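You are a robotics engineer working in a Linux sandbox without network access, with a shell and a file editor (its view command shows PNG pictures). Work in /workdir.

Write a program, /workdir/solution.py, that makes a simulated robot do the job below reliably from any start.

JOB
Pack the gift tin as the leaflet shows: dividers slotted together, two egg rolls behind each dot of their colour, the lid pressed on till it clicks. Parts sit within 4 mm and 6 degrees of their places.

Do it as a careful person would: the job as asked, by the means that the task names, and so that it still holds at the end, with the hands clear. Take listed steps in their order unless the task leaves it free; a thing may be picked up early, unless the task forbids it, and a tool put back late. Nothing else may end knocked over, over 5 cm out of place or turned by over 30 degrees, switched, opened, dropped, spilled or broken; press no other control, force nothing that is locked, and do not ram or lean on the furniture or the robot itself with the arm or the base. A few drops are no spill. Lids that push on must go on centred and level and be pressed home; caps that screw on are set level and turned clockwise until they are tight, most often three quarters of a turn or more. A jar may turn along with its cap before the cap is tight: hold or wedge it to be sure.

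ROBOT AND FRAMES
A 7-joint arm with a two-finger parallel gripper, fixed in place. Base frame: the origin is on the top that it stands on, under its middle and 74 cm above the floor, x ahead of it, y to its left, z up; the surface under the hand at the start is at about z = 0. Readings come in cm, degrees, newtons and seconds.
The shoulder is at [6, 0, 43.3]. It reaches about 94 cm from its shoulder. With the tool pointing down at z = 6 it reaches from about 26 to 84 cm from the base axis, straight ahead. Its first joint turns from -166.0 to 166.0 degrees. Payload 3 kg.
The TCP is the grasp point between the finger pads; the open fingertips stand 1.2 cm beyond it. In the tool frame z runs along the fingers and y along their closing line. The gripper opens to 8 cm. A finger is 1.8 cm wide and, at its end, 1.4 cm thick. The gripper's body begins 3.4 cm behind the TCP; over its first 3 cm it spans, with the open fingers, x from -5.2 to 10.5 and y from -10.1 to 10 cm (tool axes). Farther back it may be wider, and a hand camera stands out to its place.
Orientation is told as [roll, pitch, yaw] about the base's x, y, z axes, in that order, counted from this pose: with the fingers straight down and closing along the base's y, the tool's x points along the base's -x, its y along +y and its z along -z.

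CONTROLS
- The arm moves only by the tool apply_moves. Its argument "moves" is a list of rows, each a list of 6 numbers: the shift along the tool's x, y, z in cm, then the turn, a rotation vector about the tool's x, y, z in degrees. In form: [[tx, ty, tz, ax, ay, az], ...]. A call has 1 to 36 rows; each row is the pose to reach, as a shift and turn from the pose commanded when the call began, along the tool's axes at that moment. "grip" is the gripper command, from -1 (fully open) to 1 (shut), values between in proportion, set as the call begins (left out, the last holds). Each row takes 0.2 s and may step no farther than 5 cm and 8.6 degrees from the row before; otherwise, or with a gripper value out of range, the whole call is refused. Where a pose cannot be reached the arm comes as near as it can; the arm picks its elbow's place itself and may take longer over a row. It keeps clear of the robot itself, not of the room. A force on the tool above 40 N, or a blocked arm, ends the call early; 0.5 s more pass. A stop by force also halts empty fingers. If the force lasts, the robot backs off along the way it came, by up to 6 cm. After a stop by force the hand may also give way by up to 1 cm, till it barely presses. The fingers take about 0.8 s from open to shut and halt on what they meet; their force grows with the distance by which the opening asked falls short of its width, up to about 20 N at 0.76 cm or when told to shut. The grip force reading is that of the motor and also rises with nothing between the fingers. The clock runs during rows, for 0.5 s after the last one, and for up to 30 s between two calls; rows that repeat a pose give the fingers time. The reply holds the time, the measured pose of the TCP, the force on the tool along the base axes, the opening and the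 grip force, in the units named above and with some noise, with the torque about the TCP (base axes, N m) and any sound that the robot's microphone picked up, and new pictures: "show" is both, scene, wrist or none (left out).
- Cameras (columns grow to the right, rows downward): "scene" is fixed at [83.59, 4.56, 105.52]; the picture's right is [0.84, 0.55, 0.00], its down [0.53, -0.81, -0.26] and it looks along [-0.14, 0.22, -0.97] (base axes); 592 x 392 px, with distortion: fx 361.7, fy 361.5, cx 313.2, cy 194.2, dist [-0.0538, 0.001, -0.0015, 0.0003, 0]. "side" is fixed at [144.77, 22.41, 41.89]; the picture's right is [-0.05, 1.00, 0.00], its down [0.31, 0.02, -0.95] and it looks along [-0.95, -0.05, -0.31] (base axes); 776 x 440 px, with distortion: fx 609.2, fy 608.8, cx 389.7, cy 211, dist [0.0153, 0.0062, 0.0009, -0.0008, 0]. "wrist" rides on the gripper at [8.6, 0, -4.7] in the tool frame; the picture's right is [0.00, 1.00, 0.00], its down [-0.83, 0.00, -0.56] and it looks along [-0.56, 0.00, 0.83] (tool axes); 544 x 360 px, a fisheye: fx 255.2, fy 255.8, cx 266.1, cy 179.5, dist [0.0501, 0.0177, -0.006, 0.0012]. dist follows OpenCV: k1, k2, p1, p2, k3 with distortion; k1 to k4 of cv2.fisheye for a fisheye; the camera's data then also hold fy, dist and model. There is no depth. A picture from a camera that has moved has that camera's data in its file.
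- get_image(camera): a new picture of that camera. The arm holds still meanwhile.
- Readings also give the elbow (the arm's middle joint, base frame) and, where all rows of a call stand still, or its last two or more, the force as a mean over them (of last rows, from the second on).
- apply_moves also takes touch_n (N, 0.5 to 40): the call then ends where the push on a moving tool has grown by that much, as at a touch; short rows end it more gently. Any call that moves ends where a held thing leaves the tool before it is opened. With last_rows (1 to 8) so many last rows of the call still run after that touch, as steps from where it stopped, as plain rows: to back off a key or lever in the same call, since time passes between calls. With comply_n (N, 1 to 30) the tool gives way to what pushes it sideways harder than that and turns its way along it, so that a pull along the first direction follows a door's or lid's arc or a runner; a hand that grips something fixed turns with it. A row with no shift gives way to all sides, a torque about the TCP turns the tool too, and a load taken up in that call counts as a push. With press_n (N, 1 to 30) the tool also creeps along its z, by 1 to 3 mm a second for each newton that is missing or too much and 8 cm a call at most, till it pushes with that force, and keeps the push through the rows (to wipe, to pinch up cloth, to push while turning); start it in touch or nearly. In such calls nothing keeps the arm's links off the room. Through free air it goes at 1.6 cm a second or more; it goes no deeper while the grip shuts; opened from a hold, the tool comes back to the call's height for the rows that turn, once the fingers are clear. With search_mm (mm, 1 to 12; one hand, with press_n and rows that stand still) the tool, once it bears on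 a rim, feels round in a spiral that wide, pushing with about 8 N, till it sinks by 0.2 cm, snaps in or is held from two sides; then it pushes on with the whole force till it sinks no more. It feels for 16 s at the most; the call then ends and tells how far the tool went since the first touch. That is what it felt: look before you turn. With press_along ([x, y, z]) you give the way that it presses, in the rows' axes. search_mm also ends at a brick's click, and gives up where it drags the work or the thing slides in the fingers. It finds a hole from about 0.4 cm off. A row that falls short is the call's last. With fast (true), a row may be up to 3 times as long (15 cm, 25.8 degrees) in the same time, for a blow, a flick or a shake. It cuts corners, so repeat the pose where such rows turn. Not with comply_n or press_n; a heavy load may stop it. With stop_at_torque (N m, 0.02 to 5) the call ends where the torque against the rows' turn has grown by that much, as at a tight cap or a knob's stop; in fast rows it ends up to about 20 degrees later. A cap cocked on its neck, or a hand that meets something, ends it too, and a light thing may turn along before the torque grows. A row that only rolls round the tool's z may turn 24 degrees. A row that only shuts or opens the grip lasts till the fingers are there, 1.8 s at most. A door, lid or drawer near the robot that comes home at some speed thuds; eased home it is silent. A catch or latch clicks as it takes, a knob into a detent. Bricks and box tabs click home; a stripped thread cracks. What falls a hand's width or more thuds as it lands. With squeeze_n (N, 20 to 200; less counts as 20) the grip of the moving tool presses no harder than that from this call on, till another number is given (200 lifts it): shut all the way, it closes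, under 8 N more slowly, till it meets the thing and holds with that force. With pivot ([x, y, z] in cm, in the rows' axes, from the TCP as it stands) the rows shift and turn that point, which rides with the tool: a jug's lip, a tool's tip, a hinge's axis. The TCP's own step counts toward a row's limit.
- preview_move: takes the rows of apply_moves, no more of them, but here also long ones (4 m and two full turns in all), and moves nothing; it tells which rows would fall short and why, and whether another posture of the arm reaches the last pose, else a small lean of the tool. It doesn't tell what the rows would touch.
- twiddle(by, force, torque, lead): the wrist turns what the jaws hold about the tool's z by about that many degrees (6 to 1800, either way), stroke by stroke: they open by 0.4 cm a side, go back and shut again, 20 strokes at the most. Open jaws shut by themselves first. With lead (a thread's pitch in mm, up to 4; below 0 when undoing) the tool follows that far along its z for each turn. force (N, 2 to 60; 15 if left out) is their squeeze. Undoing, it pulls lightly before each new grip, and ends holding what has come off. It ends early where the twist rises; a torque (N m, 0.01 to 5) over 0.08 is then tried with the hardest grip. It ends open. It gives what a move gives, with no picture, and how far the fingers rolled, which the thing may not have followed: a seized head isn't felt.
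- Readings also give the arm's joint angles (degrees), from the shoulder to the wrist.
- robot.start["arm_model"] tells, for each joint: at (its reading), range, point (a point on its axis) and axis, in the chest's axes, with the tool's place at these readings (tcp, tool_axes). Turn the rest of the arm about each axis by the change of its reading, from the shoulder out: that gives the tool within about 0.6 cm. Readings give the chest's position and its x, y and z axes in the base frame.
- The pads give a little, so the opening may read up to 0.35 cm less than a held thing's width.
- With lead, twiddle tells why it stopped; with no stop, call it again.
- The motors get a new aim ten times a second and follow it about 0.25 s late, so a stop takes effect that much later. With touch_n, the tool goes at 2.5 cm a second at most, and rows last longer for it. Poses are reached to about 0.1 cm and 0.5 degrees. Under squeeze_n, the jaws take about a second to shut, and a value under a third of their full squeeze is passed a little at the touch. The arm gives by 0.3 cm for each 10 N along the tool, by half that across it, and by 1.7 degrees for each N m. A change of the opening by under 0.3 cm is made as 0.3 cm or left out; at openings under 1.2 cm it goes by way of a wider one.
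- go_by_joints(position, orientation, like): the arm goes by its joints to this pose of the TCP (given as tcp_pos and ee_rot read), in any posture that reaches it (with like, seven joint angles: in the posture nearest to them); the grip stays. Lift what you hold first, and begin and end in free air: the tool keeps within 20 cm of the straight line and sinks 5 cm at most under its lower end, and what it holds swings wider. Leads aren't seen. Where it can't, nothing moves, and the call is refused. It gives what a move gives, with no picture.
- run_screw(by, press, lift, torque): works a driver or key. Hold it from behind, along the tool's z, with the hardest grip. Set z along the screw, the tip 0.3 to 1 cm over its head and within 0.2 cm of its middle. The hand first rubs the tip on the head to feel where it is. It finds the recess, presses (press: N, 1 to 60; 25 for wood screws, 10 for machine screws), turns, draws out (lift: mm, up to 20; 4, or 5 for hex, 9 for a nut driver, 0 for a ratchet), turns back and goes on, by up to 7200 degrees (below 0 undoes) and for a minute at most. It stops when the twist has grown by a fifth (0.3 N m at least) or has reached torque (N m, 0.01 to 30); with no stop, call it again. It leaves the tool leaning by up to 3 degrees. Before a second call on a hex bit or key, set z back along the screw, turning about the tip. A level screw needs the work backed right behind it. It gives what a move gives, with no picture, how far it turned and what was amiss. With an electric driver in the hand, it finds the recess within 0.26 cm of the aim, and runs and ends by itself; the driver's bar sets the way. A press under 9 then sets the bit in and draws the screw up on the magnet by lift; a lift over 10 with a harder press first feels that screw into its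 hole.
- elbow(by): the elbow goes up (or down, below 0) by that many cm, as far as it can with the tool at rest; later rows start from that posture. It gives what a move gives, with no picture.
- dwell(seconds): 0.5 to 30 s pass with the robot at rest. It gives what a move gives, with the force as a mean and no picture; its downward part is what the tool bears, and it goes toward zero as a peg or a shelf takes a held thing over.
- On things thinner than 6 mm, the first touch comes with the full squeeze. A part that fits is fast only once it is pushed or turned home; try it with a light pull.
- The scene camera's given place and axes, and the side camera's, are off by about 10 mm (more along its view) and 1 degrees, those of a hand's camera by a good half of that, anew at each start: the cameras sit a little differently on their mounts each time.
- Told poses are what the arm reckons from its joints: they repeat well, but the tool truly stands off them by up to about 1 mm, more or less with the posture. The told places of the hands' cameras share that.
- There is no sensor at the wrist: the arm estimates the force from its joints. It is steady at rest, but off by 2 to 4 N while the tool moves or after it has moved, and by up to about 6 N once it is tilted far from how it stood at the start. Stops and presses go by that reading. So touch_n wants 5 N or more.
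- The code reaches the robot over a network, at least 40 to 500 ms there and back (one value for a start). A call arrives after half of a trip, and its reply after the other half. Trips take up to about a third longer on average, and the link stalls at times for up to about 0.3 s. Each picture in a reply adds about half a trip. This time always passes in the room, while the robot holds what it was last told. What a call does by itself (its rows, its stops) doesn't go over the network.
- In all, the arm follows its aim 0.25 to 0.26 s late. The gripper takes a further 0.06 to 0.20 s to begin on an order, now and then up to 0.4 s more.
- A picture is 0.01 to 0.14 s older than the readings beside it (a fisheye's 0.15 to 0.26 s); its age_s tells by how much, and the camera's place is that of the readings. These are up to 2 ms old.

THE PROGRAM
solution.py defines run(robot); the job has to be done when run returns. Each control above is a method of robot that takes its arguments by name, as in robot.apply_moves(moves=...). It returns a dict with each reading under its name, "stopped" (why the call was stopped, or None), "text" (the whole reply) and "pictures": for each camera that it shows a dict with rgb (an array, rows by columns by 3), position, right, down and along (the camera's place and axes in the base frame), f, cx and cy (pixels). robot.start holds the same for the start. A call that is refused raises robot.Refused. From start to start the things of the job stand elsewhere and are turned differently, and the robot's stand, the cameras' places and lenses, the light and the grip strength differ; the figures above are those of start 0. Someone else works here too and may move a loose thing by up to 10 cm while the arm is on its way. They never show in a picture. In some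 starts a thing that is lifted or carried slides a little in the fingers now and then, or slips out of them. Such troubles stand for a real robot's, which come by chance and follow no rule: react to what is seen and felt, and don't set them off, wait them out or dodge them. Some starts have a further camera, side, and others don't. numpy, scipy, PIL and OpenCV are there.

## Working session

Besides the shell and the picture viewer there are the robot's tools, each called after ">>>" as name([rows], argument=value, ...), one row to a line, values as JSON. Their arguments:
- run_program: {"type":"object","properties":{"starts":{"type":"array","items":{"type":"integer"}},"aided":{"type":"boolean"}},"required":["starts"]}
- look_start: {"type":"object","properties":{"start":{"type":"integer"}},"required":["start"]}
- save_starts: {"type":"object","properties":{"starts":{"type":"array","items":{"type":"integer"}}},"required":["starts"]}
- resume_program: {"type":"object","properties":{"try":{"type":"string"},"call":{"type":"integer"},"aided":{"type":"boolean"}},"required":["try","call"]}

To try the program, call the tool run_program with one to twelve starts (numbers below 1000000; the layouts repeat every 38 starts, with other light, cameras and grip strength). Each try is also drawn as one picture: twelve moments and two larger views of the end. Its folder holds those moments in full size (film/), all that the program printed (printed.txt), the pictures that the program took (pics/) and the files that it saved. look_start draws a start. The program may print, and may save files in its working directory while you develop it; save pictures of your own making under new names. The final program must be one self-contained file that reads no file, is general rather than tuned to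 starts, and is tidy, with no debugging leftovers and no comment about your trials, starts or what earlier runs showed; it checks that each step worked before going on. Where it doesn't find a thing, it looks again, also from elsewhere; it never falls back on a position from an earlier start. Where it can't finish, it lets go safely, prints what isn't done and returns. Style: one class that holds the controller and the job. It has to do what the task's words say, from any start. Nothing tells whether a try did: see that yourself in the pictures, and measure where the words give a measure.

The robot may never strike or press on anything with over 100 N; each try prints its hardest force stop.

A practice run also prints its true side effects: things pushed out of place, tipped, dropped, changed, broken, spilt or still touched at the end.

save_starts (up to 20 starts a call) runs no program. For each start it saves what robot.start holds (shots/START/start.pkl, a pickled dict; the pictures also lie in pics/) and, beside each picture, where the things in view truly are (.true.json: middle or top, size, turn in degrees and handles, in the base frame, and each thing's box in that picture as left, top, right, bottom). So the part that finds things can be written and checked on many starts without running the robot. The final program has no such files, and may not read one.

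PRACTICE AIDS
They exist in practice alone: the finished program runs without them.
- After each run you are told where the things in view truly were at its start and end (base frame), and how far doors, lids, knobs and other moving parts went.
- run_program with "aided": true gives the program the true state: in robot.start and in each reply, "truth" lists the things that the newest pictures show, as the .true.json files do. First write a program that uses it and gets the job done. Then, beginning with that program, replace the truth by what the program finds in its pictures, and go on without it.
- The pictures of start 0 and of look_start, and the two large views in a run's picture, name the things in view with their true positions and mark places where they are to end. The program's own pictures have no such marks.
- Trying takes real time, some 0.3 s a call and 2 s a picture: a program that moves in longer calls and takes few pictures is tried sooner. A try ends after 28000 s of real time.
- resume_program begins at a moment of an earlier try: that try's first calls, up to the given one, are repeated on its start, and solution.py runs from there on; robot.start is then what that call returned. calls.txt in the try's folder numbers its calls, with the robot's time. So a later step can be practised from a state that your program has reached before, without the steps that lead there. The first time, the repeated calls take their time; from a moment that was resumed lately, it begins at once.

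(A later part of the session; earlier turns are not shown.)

```bash
cd /workdir; sed -n 288,515p dev/p3_job.py
```

```text
                tiles = [(T[:2, 3], heading(T) + np.arange(-24, 25, 8)) for T in sides]
                found = scan(view, self.model(name), tiles, 12, 1.0, z)
            else:
                found = scan(view, self.model(name), [(p, np.arange(0, turn, 15)) for p in spots], span, 0.5, z)
            for likeness, T in found:
                taken = [P for other, P in self.places.items() if other != "leaflet"]
                taken += [P for other, P in self.ruled_out if other == name]
                printed = name == "lid" and np.isfinite(cast(
                    placed(self.places["leaflet"], leaflet_model()), eye, unit(carry(T, [(0, 0, z)]) - eye))[1][0])
                if likeness > least and not printed and all(norm((P - T)[:2, 3]) > 7 for P in taken):
                    self.places[name] = T
                    break

    def survey(self):
        """Looks from one high pose after another until every thing has a place."""
        for azimuth in (None, 20, 75, -35, 50, -10, 105, -70):
            if len(self.places) == 5:
                return
            if azimuth is not None:
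                point = carry(flat(SHOULDER[0], 0, azimuth), (45, 0, 0))
                view = self.look_at(point, [azimuth], 56, (12, 20))
                if view is None:
                    continue
            self.spot(self.view(self.robot.get_image(camera="scene")["pictures"]["scene"]))
            if azimuth is not None:
                self.spot(view)
        if len(self.places) < 5:
            raise RuntimeError("not found: " + ", ".join({"tin", "rack", "block", "lid", "leaflet"} - set(self.places)))

    def track(self, name, view, anew=False):
        """Measures a thing's pose in a hand camera's picture; tells whether it was found near its place."""
        solids, old = self.model(name), self.places[name]
        if name == "tin" and not anew:
            T, share = fit(view, solids, old, IN_STAND, others=view["hidden"])
            if share > 0.25:
                self.places[name] = T
            return share > 0.25 or self.parts[-1]["on"] == "hand"    # the held lid may hide the tin
        shifts = [(x, 0, 0) for x in (np.arange(-3, 4) * 0.8 if name == "lid" else (0,))]
        T, share = (old, 0.0) if anew else best_fit(view, solids, old, shifts, ON_TABLE, others=view["hidden"])
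        yaws = heading(old) - 90 + np.arange(0, 360 if name == "rack" and name not in self.known else 180, 10)
        for step, span in [((0, 0), 12)] + [(step, 5) for step in itertools.product((-5.5, 5.5), repeat=2)]:
            if share > 0.55 and (name != "lid" or any(step)):
                break
            _, rough = search(view, solids, old[:2, 3] + step, span, yaws)
            _, rough = search(view, solids, rough[:2, 3], 1.5, heading(rough) + np.arange(-6, 7, 3), 0.4)
            moved, better = best_fit(view, solids, rough, shifts, ON_TABLE, others=view["hidden"])
            if better > max(share + 0.06, 0.5 * any(step)):
                T, share = moved, better
        if share > 0.38:
            self.places[name] = flat(T[0, 3], T[1, 3], heading(T), T[2, 3])
        return share > 0.38

    def inspect(self, name, yaws=range(0, 360, 30)):
        """Finds a thing from near by, from several sides if need be; gives the picture."""
        for _ in range(4):
            self.survey()
            point = carry(self.places[name], (0, 3.5 * (name == "rack"), 4))
            for distance in (27, 34):
                view = self.look_at(point, yaws, distance, (-10, 0, 12, 25))
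                if view and self.track(name, view, anew=True):
                    self.known.add(name)
                    return view
                yaws = heading(self.hand()) + np.array([-90, -60, 60, 90])
            if name not in self.known:
                self.ruled_out.append((name, self.places.pop(name)))
                yaws = range(0, 360, 30)
        raise RuntimeError(f"the {name} was not found")

    def still_there(self, name, view):
        """Whether a thing is where the arm was sent to it; if not, its new place is found."""
        old = self.places[name]
        if not self.track(name, view):
            self.inspect(name)
            return False
        change = six(inv(old) @ self.places[name])
        return norm(change[:2]) < 1.0 and abs(change[5]) < 5

    def calibrate(self):
        """Looks at the tin from all round; from that, finds it and how the hand camera sits on its mount."""
        for _ in range(3):
            self.survey()
            views, matches, tin = [], [], self.places["tin"]
            for yaw, tilt, aside in ((0, 25, 5), (90, 0, -5), (135, 15, 6), (180, 25, -5), (270, 0, 5), (315, 15, -6)):
                yaws = heading(tin) + yaw + np.array([-15, 0, 15])
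                view = self.look_at(carry(tin, (0, 0, 5)), yaws, 24, [tilt], aside)
                if view is None:
                    continue
                likeness, T = search(view, tin_model(), tin[:2, 3], 6, heading(tin) + np.arange(-12, 13, 3), 0.4)
                T, share = fit(view, tin_model(), T, (1, 1, 1, 1, 1, 3), (7, 4, 2), view["hidden"])
                if likeness > 0.55 and share > 0.45:
                    tin = flat(T[0, 3], T[1, 3], heading(T))
                    views.append(view)
                    matches.append(match_edges(view, tin_model(), T, 2, view["hidden"]))
                elif not views:
                    break
            if len(views) >= 4:
                break
            self.ruled_out.append(("tin", self.places.pop("tin")))
            self.places.pop("leaflet")
        else:
            raise RuntimeError("the tin was not found")
        return self.adjust(views, matches, tin)

    def adjust(self, views, matches, tin):
        """Fits the camera's mount and the tin's place to the tin's edges, then to the finger pads' as well."""
        tools = [view["told"] @ inv(MOUNT) for view in views]

        def poses(x):
            return [pose(slack) @ tin @ flat(*x[6:9]) for slack in x[9:].reshape(-1, 3)] + tools

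        x, doubt = np.zeros(9 + 3 * len(views)), np.r_[[1.5] * 6, 2, 2, 3, [0.03] * 3 * len(views)]
        for scale, reach in ((30, 0), (4, 0), (1, 6), (4, 2), (1, 0), (0.8, 0)):
            x = solve(lambda v: np.concatenate([misses(view, match, T, view["told"] @ pose(v[:3], v[3:6]))
                                                for view, match, T in zip(views * 2, matches, poses(v))]),
                      np.concatenate([match[3] for match in matches]), doubt, x, scale)
            self.lens = pose(x[:3], x[3:6])
            views = [dict(view, camera=view["told"] @ self.lens) for view in views]
            if reach:
                matches = [match_edges(view, tin_model(), T, 1.5, view["hidden"]) for view, T in zip(views, poses(x))]
                matches += [match_edges(view, pad_model(), T, reach) for view, T in zip(views, tools)]
        self.places["tin"] = tin @ flat(*x[6:9])
        self.known.add("tin")
        return views

    def read_dots(self, views):
        """Finds the tin's front and the flavour of each dot on it."""
        readings = []
        for view, turn in itertools.product(views, (0, 180)):
            T = self.places["tin"] @ flat(0, 0, turn)
            if unit(carry(inv(T), view["camera"][:3, 3]) - DOTS[2])[1] < -0.25:
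                patch = [(u, 0, v) for u in (-0.3, 0, 0.3) for v in (-0.3, 0, 0.3)]
                colours = np.median(sample(view, carry(T, DOTS[:, None] + patch)), 1)
                if np.isfinite(colours).all():
                    readings.append((*name_flavours(colours), T))
        if not readings or min(r[1] for r in readings) > 0.3:
            raise RuntimeError("the dots on the tin could not be read")
        self.dots, _, self.places["tin"] = min(readings, key=lambda r: r[1])

    def ring_colours(self, view, rolls):
        """The colours of these rolls' top rings; NaN for those that are mostly hidden."""
        ring = 0.72 * CIRCLE + (0, 0, HEIGHT["roll"])
        points, eye = np.array([carry(self.where(roll), ring) for roll in rolls]), view["camera"][:3, 3]
        colours = sample(view, points)
        hidden = np.isfinite(cast(view["hidden"], eye, unit(points - eye).reshape(-1, 3))[1]).reshape(len(rolls), -1)
        clear = ~hidden & np.isfinite(colours[..., 0])
        return np.array([np.percentile(colour[seen], 65, axis=0) if seen.mean() > 0.9 else UNKNOWN
                         for colour, seen in zip(colours, clear)])

    def read_rolls(self):
        """Tells the flavour of each roll in the block, from as many sides as that takes."""
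        rolls, seen = self.parts_on("block"), []
        for turn in (0, 60, -60, 120, 180):
            yaws = heading(self.hand()) + turn + np.arange(-20, 21, 20) if seen else range(0, 360, 30)
            seen.append(self.ring_colours(self.inspect("block", yaws), rolls))
            if np.isfinite(seen).any(0).all():
                flavours, misfit = name_flavours(np.nanmedian(seen, 0))
                if misfit < 0.3 + 0.02 * len(seen):
                    for roll, flavour, colour in zip(rolls, flavours, np.nanmedian(seen, 0)):
                        roll.update(flavour=flavour, colour=colour)
                    return
        raise RuntimeError("the rolls' flavours could not be told")

    def read_lid(self):
        """Finds the lid and which way round it lies: its large lettering is on the far half."""
        view = self.inspect("lid")
        self.track_leaflet([view])
        lid = self.places["lid"]
        band = [[(x, y, HEIGHT["lid"]) for x in np.linspace(-4.8, 4.8, 120)] for y in np.linspace(0.2, 1.3, 8)]
        halves = [sample(view, carry(lid @ flat(0, 0, turn), band))[..., 0] for turn in (0, 180)]
        lettering = [np.nanstd(half - cv2.blur(half, (25, 1))) for half in halves]
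        self.places["lid"] = lid @ flat(0, 0, 180 * int(np.argmax(lettering)))

    def track_leaflet(self, views):
        for view in views:
            T = self.places["leaflet"]
            likeness, T = search(view, leaflet_model(), T[:2, 3], 10, heading(T) + np.arange(-20, 21, 4), 0.8, 6)
            T, share = fit(view, leaflet_model(), T, (1, 1, 0.05, 0.1, 0.1, 3), (8, 4, 3), view["hidden"])
            if likeness > 0.5:
                self.places["leaflet"] = T
                return

    # ------------------------------------------------------------ taking and setting parts

    def grasps(self, kind):
        """Pairs of a cost and a tool pose in the part's frame; deep grasps are the safer ones."""
        if kind == "roll":
            return [(tilt / 15 + z - 7, downward((0, 0, z), yaw, tilt)) for yaw in range(0, 360, 15)
                    for tilt in (0, 12, 22, 30, 38, 46) for z in ((7.0, 8.0) if tilt else (7.0,))]
        if kind == "lid":
            return [(abs(tilt) / 8 + abs(x) / 2 + abs(z - 2.9) + abs(roll) / 2, downward((x, 0, z), yaw, tilt, roll))
                    for yaw in (0, 180) for tilt in (0, 12) for x in (-3.5, -2, 0, 2, 3.5) for z in (2.9, 3.6)
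                    for roll in (-14, -7, 0, 7, 14)]
        tilts = (0, 10, 18) if kind == "long" else (-20, -10, 0, 12, 22, 30, 36, 42, 48, 55, 65)
        return [(abs(tilt) / 25 + 1.5 * (z - 6.2) + 1.5 * abs(x), downward((x, 0, z), yaw, tilt)) for yaw in (0, 180)
                for tilt in tilts for z in (6.2, 7.1, 7.7) for x in ((0,) if kind == "long" else (-1.6, 0, 1.6))]

    def releases(self, kind, grasp, seat):
        """The ways in which a part may stand in its seat, the tool's poses for letting go, and the way down to them."""
        turns = {"roll": range(0, 360, 15), "lid": (0,)}.get(kind, (0, 180))
        seats, lift = [seat @ flat(0, 0, turn) for turn in turns], self.release_lift(kind, grasp)
        return seats, raised(self.places["tin"] @ seats @ grasp, lift), CARRY_HEIGHT - seat[2, 3] - lift

    def release_lift(self, kind, grasp):
        """How far over its seat a part is let go, so that the fingertips keep above what is in the tin."""
        if kind in ("long", "lid"):
            return 0.0
        dip = 1.2 * abs(grasp[2, 2]) + 0.9 * abs(grasp[2, 0])
        return HEIGHT[kind] + 0.25 + dip - grasp[2, 3]

    def ways(self, lows, lifts, costs, fingers):
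        """Of these tool poses, those that can be reached from above: index and posture over it.
        The best come first, but postures like one that was offered before come last."""
        obstacles = self.obstacles()
        found = []
        for k, (low, lift) in enumerate(zip(lows, lifts)):
            column = [raised(low, z) for z in np.linspace(0, lift, 4)]
            gap = hand_gaps(column, HAND_BALLS, obstacles).min()
            if gap > 0.2 and (fingers is None or hand_gaps(column, finger_balls(fingers), obstacles).min() > 0.1):
                a, b = postures(low), postures(column[-1])
                if len(a) and len(b) and np.isfinite(costs[k]):
                    extra = costs[k] + 4 * max(1.2 - gap, 0)
                    found.append((extra + strain(a).min() + (strain(b) + np.abs(b - self.joints()).max(1) / 150).min(),
                                  k, column[-1]))
        offered, spare = [], []
        for _, k, high in sorted(found, key=lambda way: way[0]):
            for n, (_, q) in enumerate(self.stances(lows[k], high)):
                if n or any(np.abs(q - other)[:6].max() < 5 and abs(q - other)[6] < 50 for other in offered):
                    spare.append((k, q))
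```

```bash
cd /workdir; cat dev/build.sh; cat dev/r3.py; cat /tmp/shift.py; for s in 77 89 95; do echo == $s; tail -25 runs/035_start$s/log.txt | cut -c1-200; cat runs/035_start$s/printed.txt | tail -3; done
```

```text
#!/bin/bash
cd /workdir
if [ "$1" = final ]; then cat dev/p[0-9]_*.py > solution.py; else cat dev/p[0-9]_*.py dev/dbg.py > solution.py; [ -n "$1" ] && cat "$1" >> solution.py; fi
python -c "import ast;ast.parse(open('solution.py').read())" && wc -l solution.py
from util import *
class R: pass
def restore(run,n):
    L=[r for r in pickle.load(open('/workdir/runs/'+run+'/log.pkl','rb')) if r['n']<=n][-1]
    T=[r for r in pickle.load(open('/workdir/runs/'+run+'/trace.pkl','rb')) if r['n']<=n][-1]
    r=R(); r.start=T; j=GiftTinJob(r); j.places=L['places']; j.parts=L['parts']; j.lens=L['lens']; j.dots=L['dots']; j.opening=0; return j
if __name__=='__main__':
  for run,n,kind in (('008_start30',94,'short'),('008_start24',96,'short'),('008_start1',129,'short'),('008_start27',30,'long')):
    j=restore(run,n); P=min([p for p in j.parts if p['kind']==kind],key=lambda p:norm((j.where(p)-j.hand())[:2,3]))
    at=inv(j.hand())@raised(j.where(P),9.8); P.update(on='hand',at=at)
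    print(run,j.joints().round(),six(j.places['tin']))
    k=len(j.parts_on('tin'))-1
    for S,q in j.ways_in(kind,inv(at),flat((k-1.5)*PITCH,0,90,FLOOR) if kind=='short' else flat(0,0,0,FLOOR)):
        st=j.route(q); print('  goal',q.round(), 'route',None if st is None else [s.round().tolist() for s in st[:-1]])
        if st is not None:
            path=between(j.joints(),st[0]); e,w,T=links(path); print(np.c_[path,T[:,:3,3],np.degrees(np.arccos(-T[:,2,2]))][::max(1,len(path)//6)].round())
import os
_take, _put = Dev.take, Dev.put
RNG = np.random.default_rng(int.from_bytes(os.urandom(4), 'big'))
SHOVE, DROP = RNG.random() < 0.5, RNG.random() < 0.5
def shove(s, name):
    a = RNG.uniform(0, 2 * np.pi); d = RNG.uniform(4, 10); yaw = RNG.uniform(-25, 25)
    if name == 'lid': a = np.radians(heading(s.places['tin']) + RNG.uniform(-170, -60))
    s.places[name] = pose((d * np.cos(a), d * np.sin(a), 0)) @ s.places[name] @ flat(0, 0, yaw); s.note('SHOVE', name, round(d), round(yaw))
def take(s, part, seat):
    s.count = getattr(s, 'count', 0) + 1
    if SHOVE and not part.get('shoved') and (s.count in (1, 9) or part['kind'] == 'lid'):
        part['shoved'] = True; shove(s, part['on'])
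    return _take(s, part, seat)
def put(s, part, seat):
    if DROP and part['kind'] == 'lid' and not part.get('dropped'):
        part['dropped'] = True; share = RNG.uniform(0.1, 0.6)
        s.move(pose(share * (s.places['tin'] - s.hand())[:3, 3] * (1, 1, 0)) @ s.hand()); s.rest(grip=-1); s.rest(grip=1)
        s.note('DROPPED', round(share, 2), [(t['centre'], t['yaw'], t['tilt']) for t in s.robot.truth if 'lid' in t['name']])
    return _put(s, part, seat)
Dev.take, Dev.put = take, put
== 77
[#439 t659] grip 2.20/0.0 1.92/1.2
[#444 t666] taken hand w 1.92 0.7 tilt 22 [0.05 0.   7.  ] [  24.   59.   -7.   71.   -5.   30. -152.]
[#451 t674] track tin  True [0.67] [-0.04  0.03  0.01 -0.   -0.01  0.01]
[#451 t674] lower true-belief [ 0.17 -0.01 -0.45] dyaw 0.0 tilt 1(0.6)
[#462 t689] shows tin True [] c0.71 m0.13 [ 0.1 -0.2] true-belief [ 0.24 -0.04 -0.01] dyaw 0.0 tilt 0(0.6)
[#462 t689] TAKE roll black sesame [79.95 19.86  0.9 ]
[#466 t696] track block  True [0.66] [-0.08 -0.04 -0.03  0.    0.   -0.04]
[#474 t707] grip 2.14/0.1 2.14/0.1 2.14/0.1 1.89/1.5
[#476 t711] taken hand w 1.89 1.1 tilt 0 [-0.01  0.    6.96] [ 16.  58.  -2.  66.   2.  57. -44.]
[#483 t718] track tin  True [0.55] [ 0.04 -0.03 -0.03  0.03 -0.01 -0.03]
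[#483 t718] lower true-belief [ 0.02 -0.04 -0.03] dyaw 0.0 tilt 0(0.4)
[#492 t732] shows tin True [] c0.63 m0.05 [-0.2 -0.1] true-belief [ 0.13 -0.09  0.  ] dyaw 0.0 tilt 0(0.6)
[#492 t732] TAKE roll black sesame [69.68 22.95  0.87]
[#496 t738] track block  True [0.68] [ 0.02 -0.02 -0.01  0.    0.   -0.05]
[#504 t748] grip 2.17/0.0 1.92/0.6 1.92/0.6 1.92/1.0 1.92/0.6
[#512 t757] taken hand w 1.92 0.4 tilt -0 [0.02 0.   7.  ] [ 17.  41.   3.  97.  -3.  43. -67.]
[#515 t760] track tin  True [0.6] [-0.03 -0.    0.01  0.04  0.    0.07]
[#515 t760] lower true-belief [ 0.19  0.03 -0.05] dyaw 0.0 tilt 1(0.9)
[#526 t775] shows tin True [] c0.55 m0.04 [0.1 0.2] true-belief [0.25 0.09 0.02] dyaw 0.0 tilt 0(0.6)
[#528 t778] track lid anew True [0.88] [-0.08  0.83  0.01  0.    0.    2.76]
[#528 t778] leaflet [0.57] [ 0. -0.  0.  0.  0. -0.]
[#528 t778] SHOVE lid 4 12
[#528 t778] TAKE lid None [28.69 32.97  0.02]
Not done, as there is no way to reach a lid. Still to be packed: lid.
[#530 t783] END
== 89
[#554 t751] shows lid False [0.0]  true-belief [14.54  1.98 -0.01] dyaw -15.0 tilt 180(0.0)
[#556 t757] track tin  True [0.3] [-0.08  0.19 -0.02 -0.09 -0.03 -0.09]
[#556 t757] shows tin False [0.25]  true-belief [-13.48  18.54  -6.07] dyaw -1.5 tilt 180(0.4)
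[#558 t760] track tin  False [0.18] [ 0.  0. -0.  0. -0.  0.]
[#558 t760] shows tin False [0.1]  true-belief [-13.48  18.54  -6.07] dyaw -1.5 tilt 180(0.4)
[#560 t763] track lid anew False [0.1, 0.06] [0. 0. 0. 0. 0. 0.]
[#562 t771] track lid anew False [0.08, 0.03] [0. 0. 0. 0. 0. 0.]
[#563 t771] spot radial {'block': [33.0, 11.0, 90.0], 'rack': [20.0, 62.0, -112.0], 'tin': [27.0, 37.0, -91.0], 'leaflet': [49.0, 50.0, -90.0], 'lid': [27.0, 111.0, 165.0]} 3s
[#564 t771] spot radial {'block': [33.0, 11.0, 90.0], 'rack': [20.0, 62.0, -112.0], 'tin': [27.0, 37.0, -91.0], 'leaflet': [49.0, 50.0, -90.0]} 2s
[#568 t784] spot radial {'block': [33.0, 11.0, 90.0], 'rack': [20.0, 62.0, -112.0], 'tin': [27.0, 37.0, -91.0], 'leaflet': [49.0, 50.0, -90.0]} 3s
[#568 t784] spot fisheye {'block': [33.0, 11.0, 90.0], 'rack': [20.0, 62.0, -112.0], 'tin': [27.0, 37.0, -91.0], 'leaflet': [49.0, 50.0, -90.0]} 4s
[#571 t793] spot radial {'block': [33.0, 11.0, 90.0], 'rack': [20.0, 62.0, -112.0], 'tin': [27.0, 37.0, -91.0], 'leaflet': [49.0, 50.0, -90.0]} 3s
[#571 t793] spot fisheye {'block': [33.0, 11.0, 90.0], 'rack': [20.0, 62.0, -112.0], 'tin': [27.0, 37.0, -91.0], 'leaflet': [49.0, 50.0, -90.0]} 3s
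[#575 t806] spot radial {'block': [33.0, 11.0, 90.0], 'rack': [20.0, 62.0, -112.0], 'tin': [27.0, 37.0, -91.0], 'leaflet': [49.0, 50.0, -90.0]} 2s
[#575 t806] spot fisheye {'block': [33.0, 11.0, 90.0], 'rack': [20.0, 62.0, -112.0], 'tin': [27.0, 37.0, -91.0], 'leaflet': [49.0, 50.0, -90.0]} 4s
[#578 t815] spot radial {'block': [33.0, 11.0, 90.0], 'rack': [20.0, 62.0, -112.0], 'tin': [27.0, 37.0, -91.0], 'leaflet': [49.0, 50.0, -90.0]} 2s
[#578 t815] spot fisheye {'block': [33.0, 11.0, 90.0], 'rack': [20.0, 62.0, -112.0], 'tin': [27.0, 37.0, -91.0], 'leaflet': [49.0, 50.0, -90.0]} 4s
[#581 t825] spot radial {'block': [33.0, 11.0, 90.0], 'rack': [20.0, 62.0, -112.0], 'tin': [27.0, 37.0, -91.0], 'leaflet': [49.0, 50.0, -90.0]} 2s
[#581 t825] spot fisheye {'block': [33.0, 11.0, 90.0], 'rack': [20.0, 62.0, -112.0], 'tin': [27.0, 37.0, -91.0], 'leaflet': [49.0, 50.0, -90.0]} 3s
[#585 t836] spot radial {'block': [33.0, 11.0, 90.0], 'rack': [20.0, 62.0, -112.0], 'tin': [27.0, 37.0, -91.0], 'leaflet': [49.0, 50.0, -90.0]} 3s
[#585 t836] spot fisheye {'block': [33.0, 11.0, 90.0], 'rack': [20.0, 62.0, -112.0], 'tin': [27.0, 37.0, -91.0], 'leaflet': [49.0, 50.0, -90.0]} 4s
[#589 t849] spot radial {'block': [33.0, 11.0, 90.0], 'rack': [20.0, 62.0, -112.0], 'tin': [27.0, 37.0, -91.0], 'leaflet': [49.0, 50.0, -90.0]} 2s
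[#589 t849] spot fisheye {'block': [33.0, 11.0, 90.0], 'rack': [20.0, 62.0, -112.0], 'tin': [27.0, 37.0, -91.0], 'leaflet': [49.0, 50.0, -90.0]} 4s
Not done, as not found: lid. Still to be packed: lid.
[#590 t856] END
== 95
[#570 t808] shows lid False [0.0]  true-belief [ 1.44 -7.67 -0.02] dyaw -29.8 tilt 180(0.0)
[#572 t815] track tin  False [0.2] [-0.  0.  0. -0. -0.  0.]
[#572 t815] shows tin False [0.07]  true-belief [-20.33   0.79  -6.12] dyaw -3.9 tilt 180(0.7)
[#574 t818] track tin  False [0.19] [-0.  0.  0. -0. -0.  0.]
[#574 t818] shows tin False [0.08]  true-belief [-20.33   0.79  -6.12] dyaw -3.9 tilt 180(0.7)
[#576 t822] track lid anew False [0.04, 0.0] [-0.  0.  0.  0.  0.  0.]
[#578 t829] track lid anew False [0.05, 0.04] [-0.  0.  0.  0.  0.  0.]
[#579 t829] spot radial {'block': [37.0, -2.0, 67.0], 'rack': [13.0, 51.0, -92.0], 'tin': [27.0, 27.0, -90.0], 'leaflet': [49.0, 24.0, -89.0], 'lid': [26.0, 105.0, 101.0]} 1s
[#580 t829] spot radial {'block': [37.0, -2.0, 67.0], 'rack': [13.0, 51.0, -92.0], 'tin': [27.0, 27.0, -90.0], 'leaflet': [49.0, 24.0, -89.0]} 2s
[#583 t839] spot radial {'block': [37.0, -2.0, 67.0], 'rack': [13.0, 51.0, -92.0], 'tin': [27.0, 27.0, -90.0], 'leaflet': [49.0, 24.0, -89.0]} 2s
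[#583 t839] spot fisheye {'block': [37.0, -2.0, 67.0], 'rack': [13.0, 51.0, -92.0], 'tin': [27.0, 27.0, -90.0], 'leaflet': [49.0, 24.0, -89.0]} 4s
[#586 t848] spot radial {'block': [37.0, -2.0, 67.0], 'rack': [13.0, 51.0, -92.0], 'tin': [27.0, 27.0, -90.0], 'leaflet': [49.0, 24.0, -89.0]} 2s
[#586 t848] spot fisheye {'block': [37.0, -2.0, 67.0], 'rack': [13.0, 51.0, -92.0], 'tin': [27.0, 27.0, -90.0], 'leaflet': [49.0, 24.0, -89.0]} 4s
[#590 t858] spot radial {'block': [37.0, -2.0, 67.0], 'rack': [13.0, 51.0, -92.0], 'tin': [27.0, 27.0, -90.0], 'leaflet': [49.0, 24.0, -89.0]} 2s
[#590 t858] spot fisheye {'block': [37.0, -2.0, 67.0], 'rack': [13.0, 51.0, -92.0], 'tin': [27.0, 27.0, -90.0], 'leaflet': [49.0, 24.0, -89.0]} 4s
[#593 t869] spot radial {'block': [37.0, -2.0, 67.0], 'rack': [13.0, 51.0, -92.0], 'tin': [27.0, 27.0, -90.0], 'leaflet': [49.0, 24.0, -89.0]} 2s
[#593 t869] spot fisheye {'block': [37.0, -2.0, 67.0], 'rack': [13.0, 51.0, -92.0], 'tin': [27.0, 27.0, -90.0], 'leaflet': [49.0, 24.0, -89.0]} 3s
[#596 t877] spot radial {'block': [37.0, -2.0, 67.0], 'rack': [13.0, 51.0, -92.0], 'tin': [27.0, 27.0, -90.0], 'leaflet': [49.0, 24.0, -89.0]} 2s
[#596 t877] spot fisheye {'block': [37.0, -2.0, 67.0], 'rack': [13.0, 51.0, -92.0], 'tin': [27.0, 27.0, -90.0], 'leaflet': [49.0, 24.0, -89.0]} 4s
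[#600 t888] spot radial {'block': [37.0, -2.0, 67.0], 'rack': [13.0, 51.0, -92.0], 'tin': [27.0, 27.0, -90.0], 'leaflet': [49.0, 24.0, -89.0]} 1s
[#600 t888] spot fisheye {'block': [37.0, -2.0, 67.0], 'rack': [13.0, 51.0, -92.0], 'tin': [27.0, 27.0, -90.0], 'leaflet': [49.0, 24.0, -89.0]} 3s
[#604 t899] spot radial {'block': [37.0, -2.0, 67.0], 'rack': [13.0, 51.0, -92.0], 'tin': [27.0, 27.0, -90.0], 'leaflet': [49.0, 24.0, -89.0]} 1s
[#604 t899] spot fisheye {'block': [37.0, -2.0, 67.0], 'rack': [13.0, 51.0, -92.0], 'tin': [27.0, 27.0, -90.0], 'leaflet': [49.0, 24.0, -89.0]} 3s
Not done, as not found: lid. Still to be packed: lid.
[#605 t905] END
```

```bash
cd /workdir; cat dev/dbg.py; grep -h DROPPED runs/035_*/log.txt | cut -c1-200; ls runs/035_start89 runs/035_start89/film
```

```text
# ---- development hooks
import pickle, time, traceback
np.set_printoptions(precision=2, suppress=True, linewidth=200)
_fit, _search, _names = fit, search, name_flavours
LOG = []; TRACE = []
_print = print
_out = []
def print(*a):
    if not _out: _out.append(open('log.txt', 'w'))
    _print(*a, file=_out[0], flush=True)
class Spy:
    def __init__(s, r): s.r = r; s.start = r.start; s.Refused = r.Refused; s.n = 0; s.truth = {}
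    def __getattr__(s, name):
        def call(**k):
            s.n += 1
            try: o = getattr(s.r, name)(**k)
            except s.Refused as e:
                print('  #%d REFUSED %s %s' % (s.n, name, str(e)[:30]), np.array(TRACE[-1]['joint angles']).round() if TRACE else '', np.round(k.get('like', 0))); raise
            if name == 'preview_move':
                if 'would fall short' in o: print('  #%d preview: %s' % (s.n, o['text'][:260]))
            elif name != 'get_image':
                m = k.get('moves')
                if VERB or o['stopped'] and k.get('touch_n') != 8 or o.get('heard') or 'out of reach' in o['text']:
                    print('  #%d %s t%.0f %s p%s F%s w%.2f/%.1f %s %s %s' % (s.n, name[:5], o['clock'], np.array(m[-1]) if m else np.array(o['joint angles']).round(), np.array(o['tcp_pos']), np.array(o['force']), o['grip_width'], o['gripper_force'], (o['stopped'] or '')[:90], o.get('heard', ''), 'OUT OF REACH' * ('out of reach' in o['text'])))
                if name == 'go_by_joints' and np.abs(np.array(o['joint angles']) - k['like']).max() > 8: print('  #%d posture differs' % s.n, np.array(k['like']).round(), np.array(o['joint angles']).round())
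            if 'truth' in o: s.truth = o['truth']
            if name != 'preview_move' and 'tcp_pos' in o:
                TRACE.append(dict(n=s.n, name=name, args=k, **{a: b for a, b in o.items() if a != 'pictures'}))
            return o
        return call
class Dev(GiftTinJob):
    def note(s, *a): print('[#%d t%.0f]' % (s.robot.n, s.state['clock']), *a)
    def true(s, part):
        c = carry(s.where(part), (0, 0, HEIGHT[part['kind']] / 2)); key = part['kind'] if part['kind'] != 'roll' else part['flavour'] + ' egg'
        T = [t for t in s.robot.truth if key in t['name']]
        if not T: return ''
        t = min(T, key=lambda t: norm(t['centre'] - c)); W = s.where(part)
        return 'true-belief %s dyaw %.1f tilt %s(%.1f)' % ((t['centre'] - c) @ W[:3, :3], 0 if part['kind'] == 'roll' else (t['yaw'] - heading(W) + 90) % 180 - 90, t['tilt'], np.degrees(np.arccos(min(1, W[2, 2]))))
    def look(s):
        v = super().look(); v['n'] = s.robot.n
        LOG.append(dict(n=s.robot.n, pic=s.state['pictures']['wrist'], lens=s.lens, hand=s.hand(), places=dict(s.places), parts=[dict(p) for p in s.parts], dots=s.dots, truth=s.robot.truth, state={k: v for k, v in s.state.items() if k not in ('pictures', 'truth')}))
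        return v
    def spot(s, view):
        t = time.process_time(); super().spot(view); s.note('spot', view['model'], {k: six(v)[[0, 1, 5]].round(0).tolist() for k, v in s.places.items()}, '%.0fs' % (time.process_time() - t))
    def calibrate(s):
        v = super().calibrate(); s.note('calibrate', len(v), 'lens', six(s.lens), 'tin', six(s.places['tin'])); return v
    def track(s, name, view, anew=False):
        a = s.places[name]; FITS.clear(); ok = super().track(name, view, anew)
        s.note('track', name, 'anew' * anew, ok, FITS, six(inv(a) @ s.places[name])); return ok
    def track_leaflet(s, views):
        a = s.places['leaflet']; FITS.clear(); super().track_leaflet(views); s.note('leaflet', FITS, six(inv(a) @ s.places['leaflet']))
    def take(s, part, seat):
        s.note('TAKE', part['kind'], part['flavour'], s.where(part)[:3, 3]); super().take(part, seat)
        s.note('taken', part['on'], 'w', s.state['grip_width'], s.state['gripper_force'], 'tilt %.0f' % np.degrees(np.arcsin(s.hand()[2, 0])), inv(part['at'])[:3, 3], s.joints().round())
    def in_hand(s, part, view):
        FITS.clear(); a = part['at']; b = s.true(part); r = super().in_hand(part, view); s.note('in_hand', FITS, six(inv(a) @ part['at']), '| before', b, '| after', s.true(part)); return r
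    def shows(s, view, part):
        FITS.clear(); r = super().shows(view, part); x = ''
        if part['kind'] == 'roll':
            T = s.where(part); middles = np.array([(x, y, HEIGHT["roll"]) for x, y in itertools.product(np.linspace(-0.5, 0.5, 11), repeat=2)])
            ring, hole = [tones(sample(view, carry(T, middles[:, None] + r * CIRCLE))) for r in (0.7, 0.22)]
            contrast = np.nan_to_num(np.percentile(ring[..., 0], 20, axis=1) - np.percentile(hole[..., 0], 70, axis=1)); k = contrast.argmax()
            x = 'c%.2f m%.2f %s' % (contrast[k], norm(np.median(ring[k], 0) - tones(part["colour"])), middles[k, :2])
        s.note('shows', part['on'], r, FITS, x, s.true(part)); return r
    def grip(s, kind):
        n = len(TRACE); super().grip(kind)
        if kind == 'roll': s.note('grip', ' '.join('%.2f/%.1f%s' % (r['grip_width'], r['gripper_force'], '!' * bool(r['stopped'])) for r in TRACE[n:]))
    def draw_out_rack(s, part):
        a = s.places['rack']; s.note('DRAW OUT', s.where(part)[:2, 3]); super().draw_out_rack(part); s.note('DRAWN', six(inv(a) @ s.places['rack']), s.where(part)[:2, 3])
    def press(s, *a):
        r = super().press(*a); s.note('press' if r else 'PRESS', r, 'z', TRACE[-2]['tcp_pos'][2], s.true(a[0])); return r
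    def lower(s, *a):
        if a[0]['kind'] == 'roll': s.note('lower', s.true(a[0]))
        r = super().lower(*a)
        if not r: s.note('LOWER FAILED')
        return r
    def recover(s, part, seat):
        s.note('RECOVER', part['kind']); return super().recover(part, seat)
    def route(s, goal):
        r = super().route(goal)
        if r is None: s.note('no route')
        return r
FITS = []
def fit(*a, **k):
    r = _fit(*a, **k); FITS.append(round(r[1], 2)); FITS[:] = FITS if len(FITS) < 4 else [max(FITS)]; return r
def name_flavours(c):
    r = _names(c); print('   flavours', [n[:2] for n in r[0]], round(float(r[1]), 2)); return r
VERB = False
LIMIT = 900
def run(robot):
    import faulthandler; faulthandler.dump_traceback_later(LIMIT, exit=True, file=open('hang.txt', 'w'))
    job = Dev(Spy(robot))
    try: job.run()
    except Exception: print(traceback.format_exc()); _print(traceback.format_exc()[-500:])
    job.note('END'); pickle.dump(LOG, open('log.pkl', 'wb')); pickle.dump(TRACE, open('trace.pkl', 'wb')); faulthandler.cancel_dump_traceback_later()
[#546 t885] DROPPED 0.42 [([33.0, 44.6, 2.2], -9.0, 180)]
[#576 t862] DROPPED 0.39 [([36.0, 35.4, 2.2], -26.0, 0)]
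[#546 t758] DROPPED 0.26 [([40.3, 36.5, 2.2], 3.0, 180)]
[#545 t735] DROPPED 0.59 [([45.8, 50.4, 2.2], -92.0, 180)]
[#523 t889] DROPPED 0.25 [([34.4, 44.3, 2.2], 4.0, 180)]
[#608 t922] DROPPED 0.37 [([28.1, 24.5, 2.2], 14.0, 0)]
runs/035_start89:
calls.txt
film
film.png
hang.txt
log.pkl
log.txt
pics
printed.txt
solution.py
trace.pkl

runs/035_start89/film:
00_0s.png
01_48s.png
02_98s.png
03_141s.png
04_199s.png
05_308s.png
06_424s.png
07_650s.png
08_763s.png
09_784s.png
10_825s.png
11_857s.png
```

```bash
cd /workdir; dev/build.sh; for d in runs/0[23]*; do [ -f $d/log.txt ] && grep -H -B3 "RECOVER" $d/log.txt | grep -v DROPPED | grep -E "RECOVER|left the tool|taken None" | cut -c1-170; done | sed 's/runs\///; s/\/log.txt//' | tail -70; ls -d runs/0[23]* | wc -l
```

```text
1399 solution.py
026_start30-[#541 t702] taken None w 3.38 0.0 tilt 0 [-0.03  0.    7.04] [ 10.  53.   1.  73.  -1.  53. -31.]
026_start30:[#541 t702] RECOVER roll
026_start30-[#575 t737] taken None w 3.38 0.1 tilt 0 [0.05 0.   7.02] [ 10.  54.  -0.  73.   0.  54. -32.]
026_start30:[#575 t737] RECOVER roll
026_start31-[#225 t362] taken None w 3.4 0.0 tilt -0 [-0.01  0.    6.98] [ 15.  58.   2.  65.  -2.  57. -44.]
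026_start31:[#225 t362] RECOVER roll
026_start31-[#259 t396] taken None w 3.4 0.2 tilt -0 [0.04 0.   7.02] [ 14.  58.   6.  65.  -6.  57. -43.]
026_start31:[#259 t396] RECOVER roll
026_start31-[#293 t431] taken None w 3.4 0.0 tilt -0 [0.   0.   7.01] [ 15.  58.   4.  65.  -4.  57. -44.]
026_start31:[#293 t431] RECOVER roll
026_start31-[#330 t469] taken None w 3.4 0.2 tilt -0 [-0.01  0.    7.04] [ 14.  58.   4.  66.  -5.  57. -43.]
026_start31:[#330 t469] RECOVER roll
026_start31-[#365 t504] taken None w 3.4 0.1 tilt 0 [-0.05  0.    6.97] [ 14.  58.   5.  65.  -5.  57. -43.]
026_start31:[#365 t504] RECOVER roll
026_start31-[#399 t539] taken None w 3.4 0.1 tilt 0 [0.03 0.   7.09] [ 14.  58.   6.  65.  -6.  57. -43.]
026_start31:[#399 t539] RECOVER roll
026_start31-[#433 t574] taken None w 3.4 0.0 tilt 0 [-0.01  0.    7.02] [ 14.  58.   4.  65.  -4.  57. -44.]
026_start31:[#433 t574] RECOVER roll
026_start31-[#467 t608] taken None w 3.4 0.0 tilt -0 [0.02 0.   6.94] [ 14.  58.   5.  65.  -5.  57. -43.]
026_start31:[#467 t608] RECOVER roll
026_start5-[#538 t728] taken None w 3.46 0.0 tilt 0 [0.01 0.   7.02] [ 11.  49.   1.  81.  -1.  50. -49.]
026_start5:[#538 t728] RECOVER roll
026_start5-[#572 t762] taken None w 3.46 0.0 tilt -0 [-0.01  0.    7.01] [ 11.  49.   1.  81.  -1.  50. -34.]
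026_start5:[#572 t762] RECOVER roll
026_start5-[#606 t796] taken None w 3.46 0.0 tilt 0 [-0.02  0.    6.99] [ 10.  49.   2.  81.  -2.  50. -34.]
026_start5:[#606 t796] RECOVER roll
026_start5-[#640 t830] taken None w 3.46 0.0 tilt 0 [0.04 0.   6.99] [ 11.  49.   1.  82.  -1.  50. -35.]
026_start5:[#640 t830] RECOVER roll
026_start5-[#675 t864] taken None w 3.46 0.1 tilt 0 [0.03 0.   7.  ] [ 11.  49.   1.  81.  -1.  50. -34.]
026_start5:[#675 t864] RECOVER roll
026_start5-[#712 t901] taken None w 3.46 0.1 tilt -0 [-0.04  0.    6.98] [ 10.  49.   2.  82.  -2.  50. -34.]
026_start5:[#712 t901] RECOVER roll
026_start5-[#746 t935] taken None w 3.46 0.1 tilt 0 [0.02 0.   7.01] [ 11.  49.   1.  81.  -1.  50. -34.]
026_start5:[#746 t935] RECOVER roll
026_start5-[#781 t970] taken None w 3.46 0.0 tilt 0 [-0.02  0.    6.98] [ 10.  49.   2.  81.  -2.  50. -34.]
026_start5:[#781 t970] RECOVER roll
028_start37-  #522 apply t897 [-0.07 -0.02 -8.01  0.    0.    0.  ] p[24.28 37.79 13.62] F[ 0.6 -0.6  1.4] w4.15/0.1 stopped in row 5: the held thing left th
028_start37-[#525 t901] taken None w 8.0 0.1 tilt -0 [-0.03  0.    3.62] [ 85.  17. -17. 150.  20.  14.  49.]
028_start37:[#525 t901] RECOVER lid
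033_start77-[#562 t816] taken None w 8.0 0.2 tilt -0 [0.04 0.   3.53] [ 82.  20. -18. 141.  -0.  32.  62.]
033_start77:[#562 t816] RECOVER lid
033_start77-[#574 t834] taken None w 8.0 0.0 tilt -0 [-0.02  0.    3.49] [ 82.  20. -19. 142.  -0.  32.  62.]
033_start77:[#574 t834] RECOVER lid
033_start77-[#587 t855] taken None w 8.0 0.1 tilt -0 [0.02 0.   3.47] [ 82.  20. -19. 142.  -0.  32.  62.]
033_start77:[#587 t855] RECOVER lid
033_start77-[#600 t875] taken None w 8.0 0.0 tilt -0 [-0.02  0.    3.5 ] [ 83.  19. -20. 142.  -0.  32.  62.]
033_start77:[#600 t875] RECOVER lid
033_start77-[#612 t895] taken None w 7.97 0.0 tilt 0 [0.01 0.   3.51] [ 82.  19. -20. 143.  -0.  31.  62.]
033_start77:[#612 t895] RECOVER lid
033_start77-[#624 t914] taken None w 7.94 0.1 tilt 0 [0.03 0.   3.48] [ 82.  19. -19. 143.  -0.  31.  62.]
033_start77:[#624 t914] RECOVER lid
033_start77-[#636 t934] taken None w 7.94 0.1 tilt -0 [-0.02  0.    3.52] [ 82.  19. -20. 143.  -0.  31.  62.]
033_start77:[#636 t934] RECOVER lid
033_start77-[#650 t955] taken None w 8.0 0.1 tilt 12 [0.01 0.   3.51] [ 64.  20.  -5. 139.   7.  40.  53.]
033_start77:[#650 t955] RECOVER lid
035_start66:[#549 t889] RECOVER lid
035_start71-[#216 t373] taken None w 3.42 0.2 tilt 0 [0.04 0.   6.96] [ 16.  32.  -2. 112.   2.  36.  10.]
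035_start71:[#216 t373] RECOVER roll
035_start85-[#423 t642] taken None w 3.4 0.1 tilt 22 [0.04 0.   6.97] [  20.   62.  -12.   64.   -2.   35. -146.]
035_start85:[#423 t642] RECOVER roll
035_start85:[#579 t866] RECOVER lid
035_start88:[#549 t761] RECOVER lid
035_start89:[#548 t738] RECOVER lid
035_start90-  #35 apply t85 [-0.02  0.05  2.56 -0.   -0.   -0.  ] p[52.99 26.85 11.62] F[-0.3  0.7  3.9] w0.00/30.4 stopped in row 4: the held thing left the
035_start90:[#38 t91] RECOVER long
035_start90:[#526 t893] RECOVER lid
035_start95-  #563 apply t795 [ 0.08 -0.07 -8.03 -0.   -0.    0.  ] p[34.01 51.87 14.45] F[-0.3 -0.7  0.2] w1.49/0.1 stopped in row 7: the held thing left th
035_start95-[#566 t798] taken None w 7.97 0.1 tilt 0 [-0.03 -0.    2.91] [ 54.  34.   7. 117.  -9.  29. -48.]
035_start95:[#566 t798] RECOVER lid
035_start97:[#611 t925] RECOVER lid
81
```

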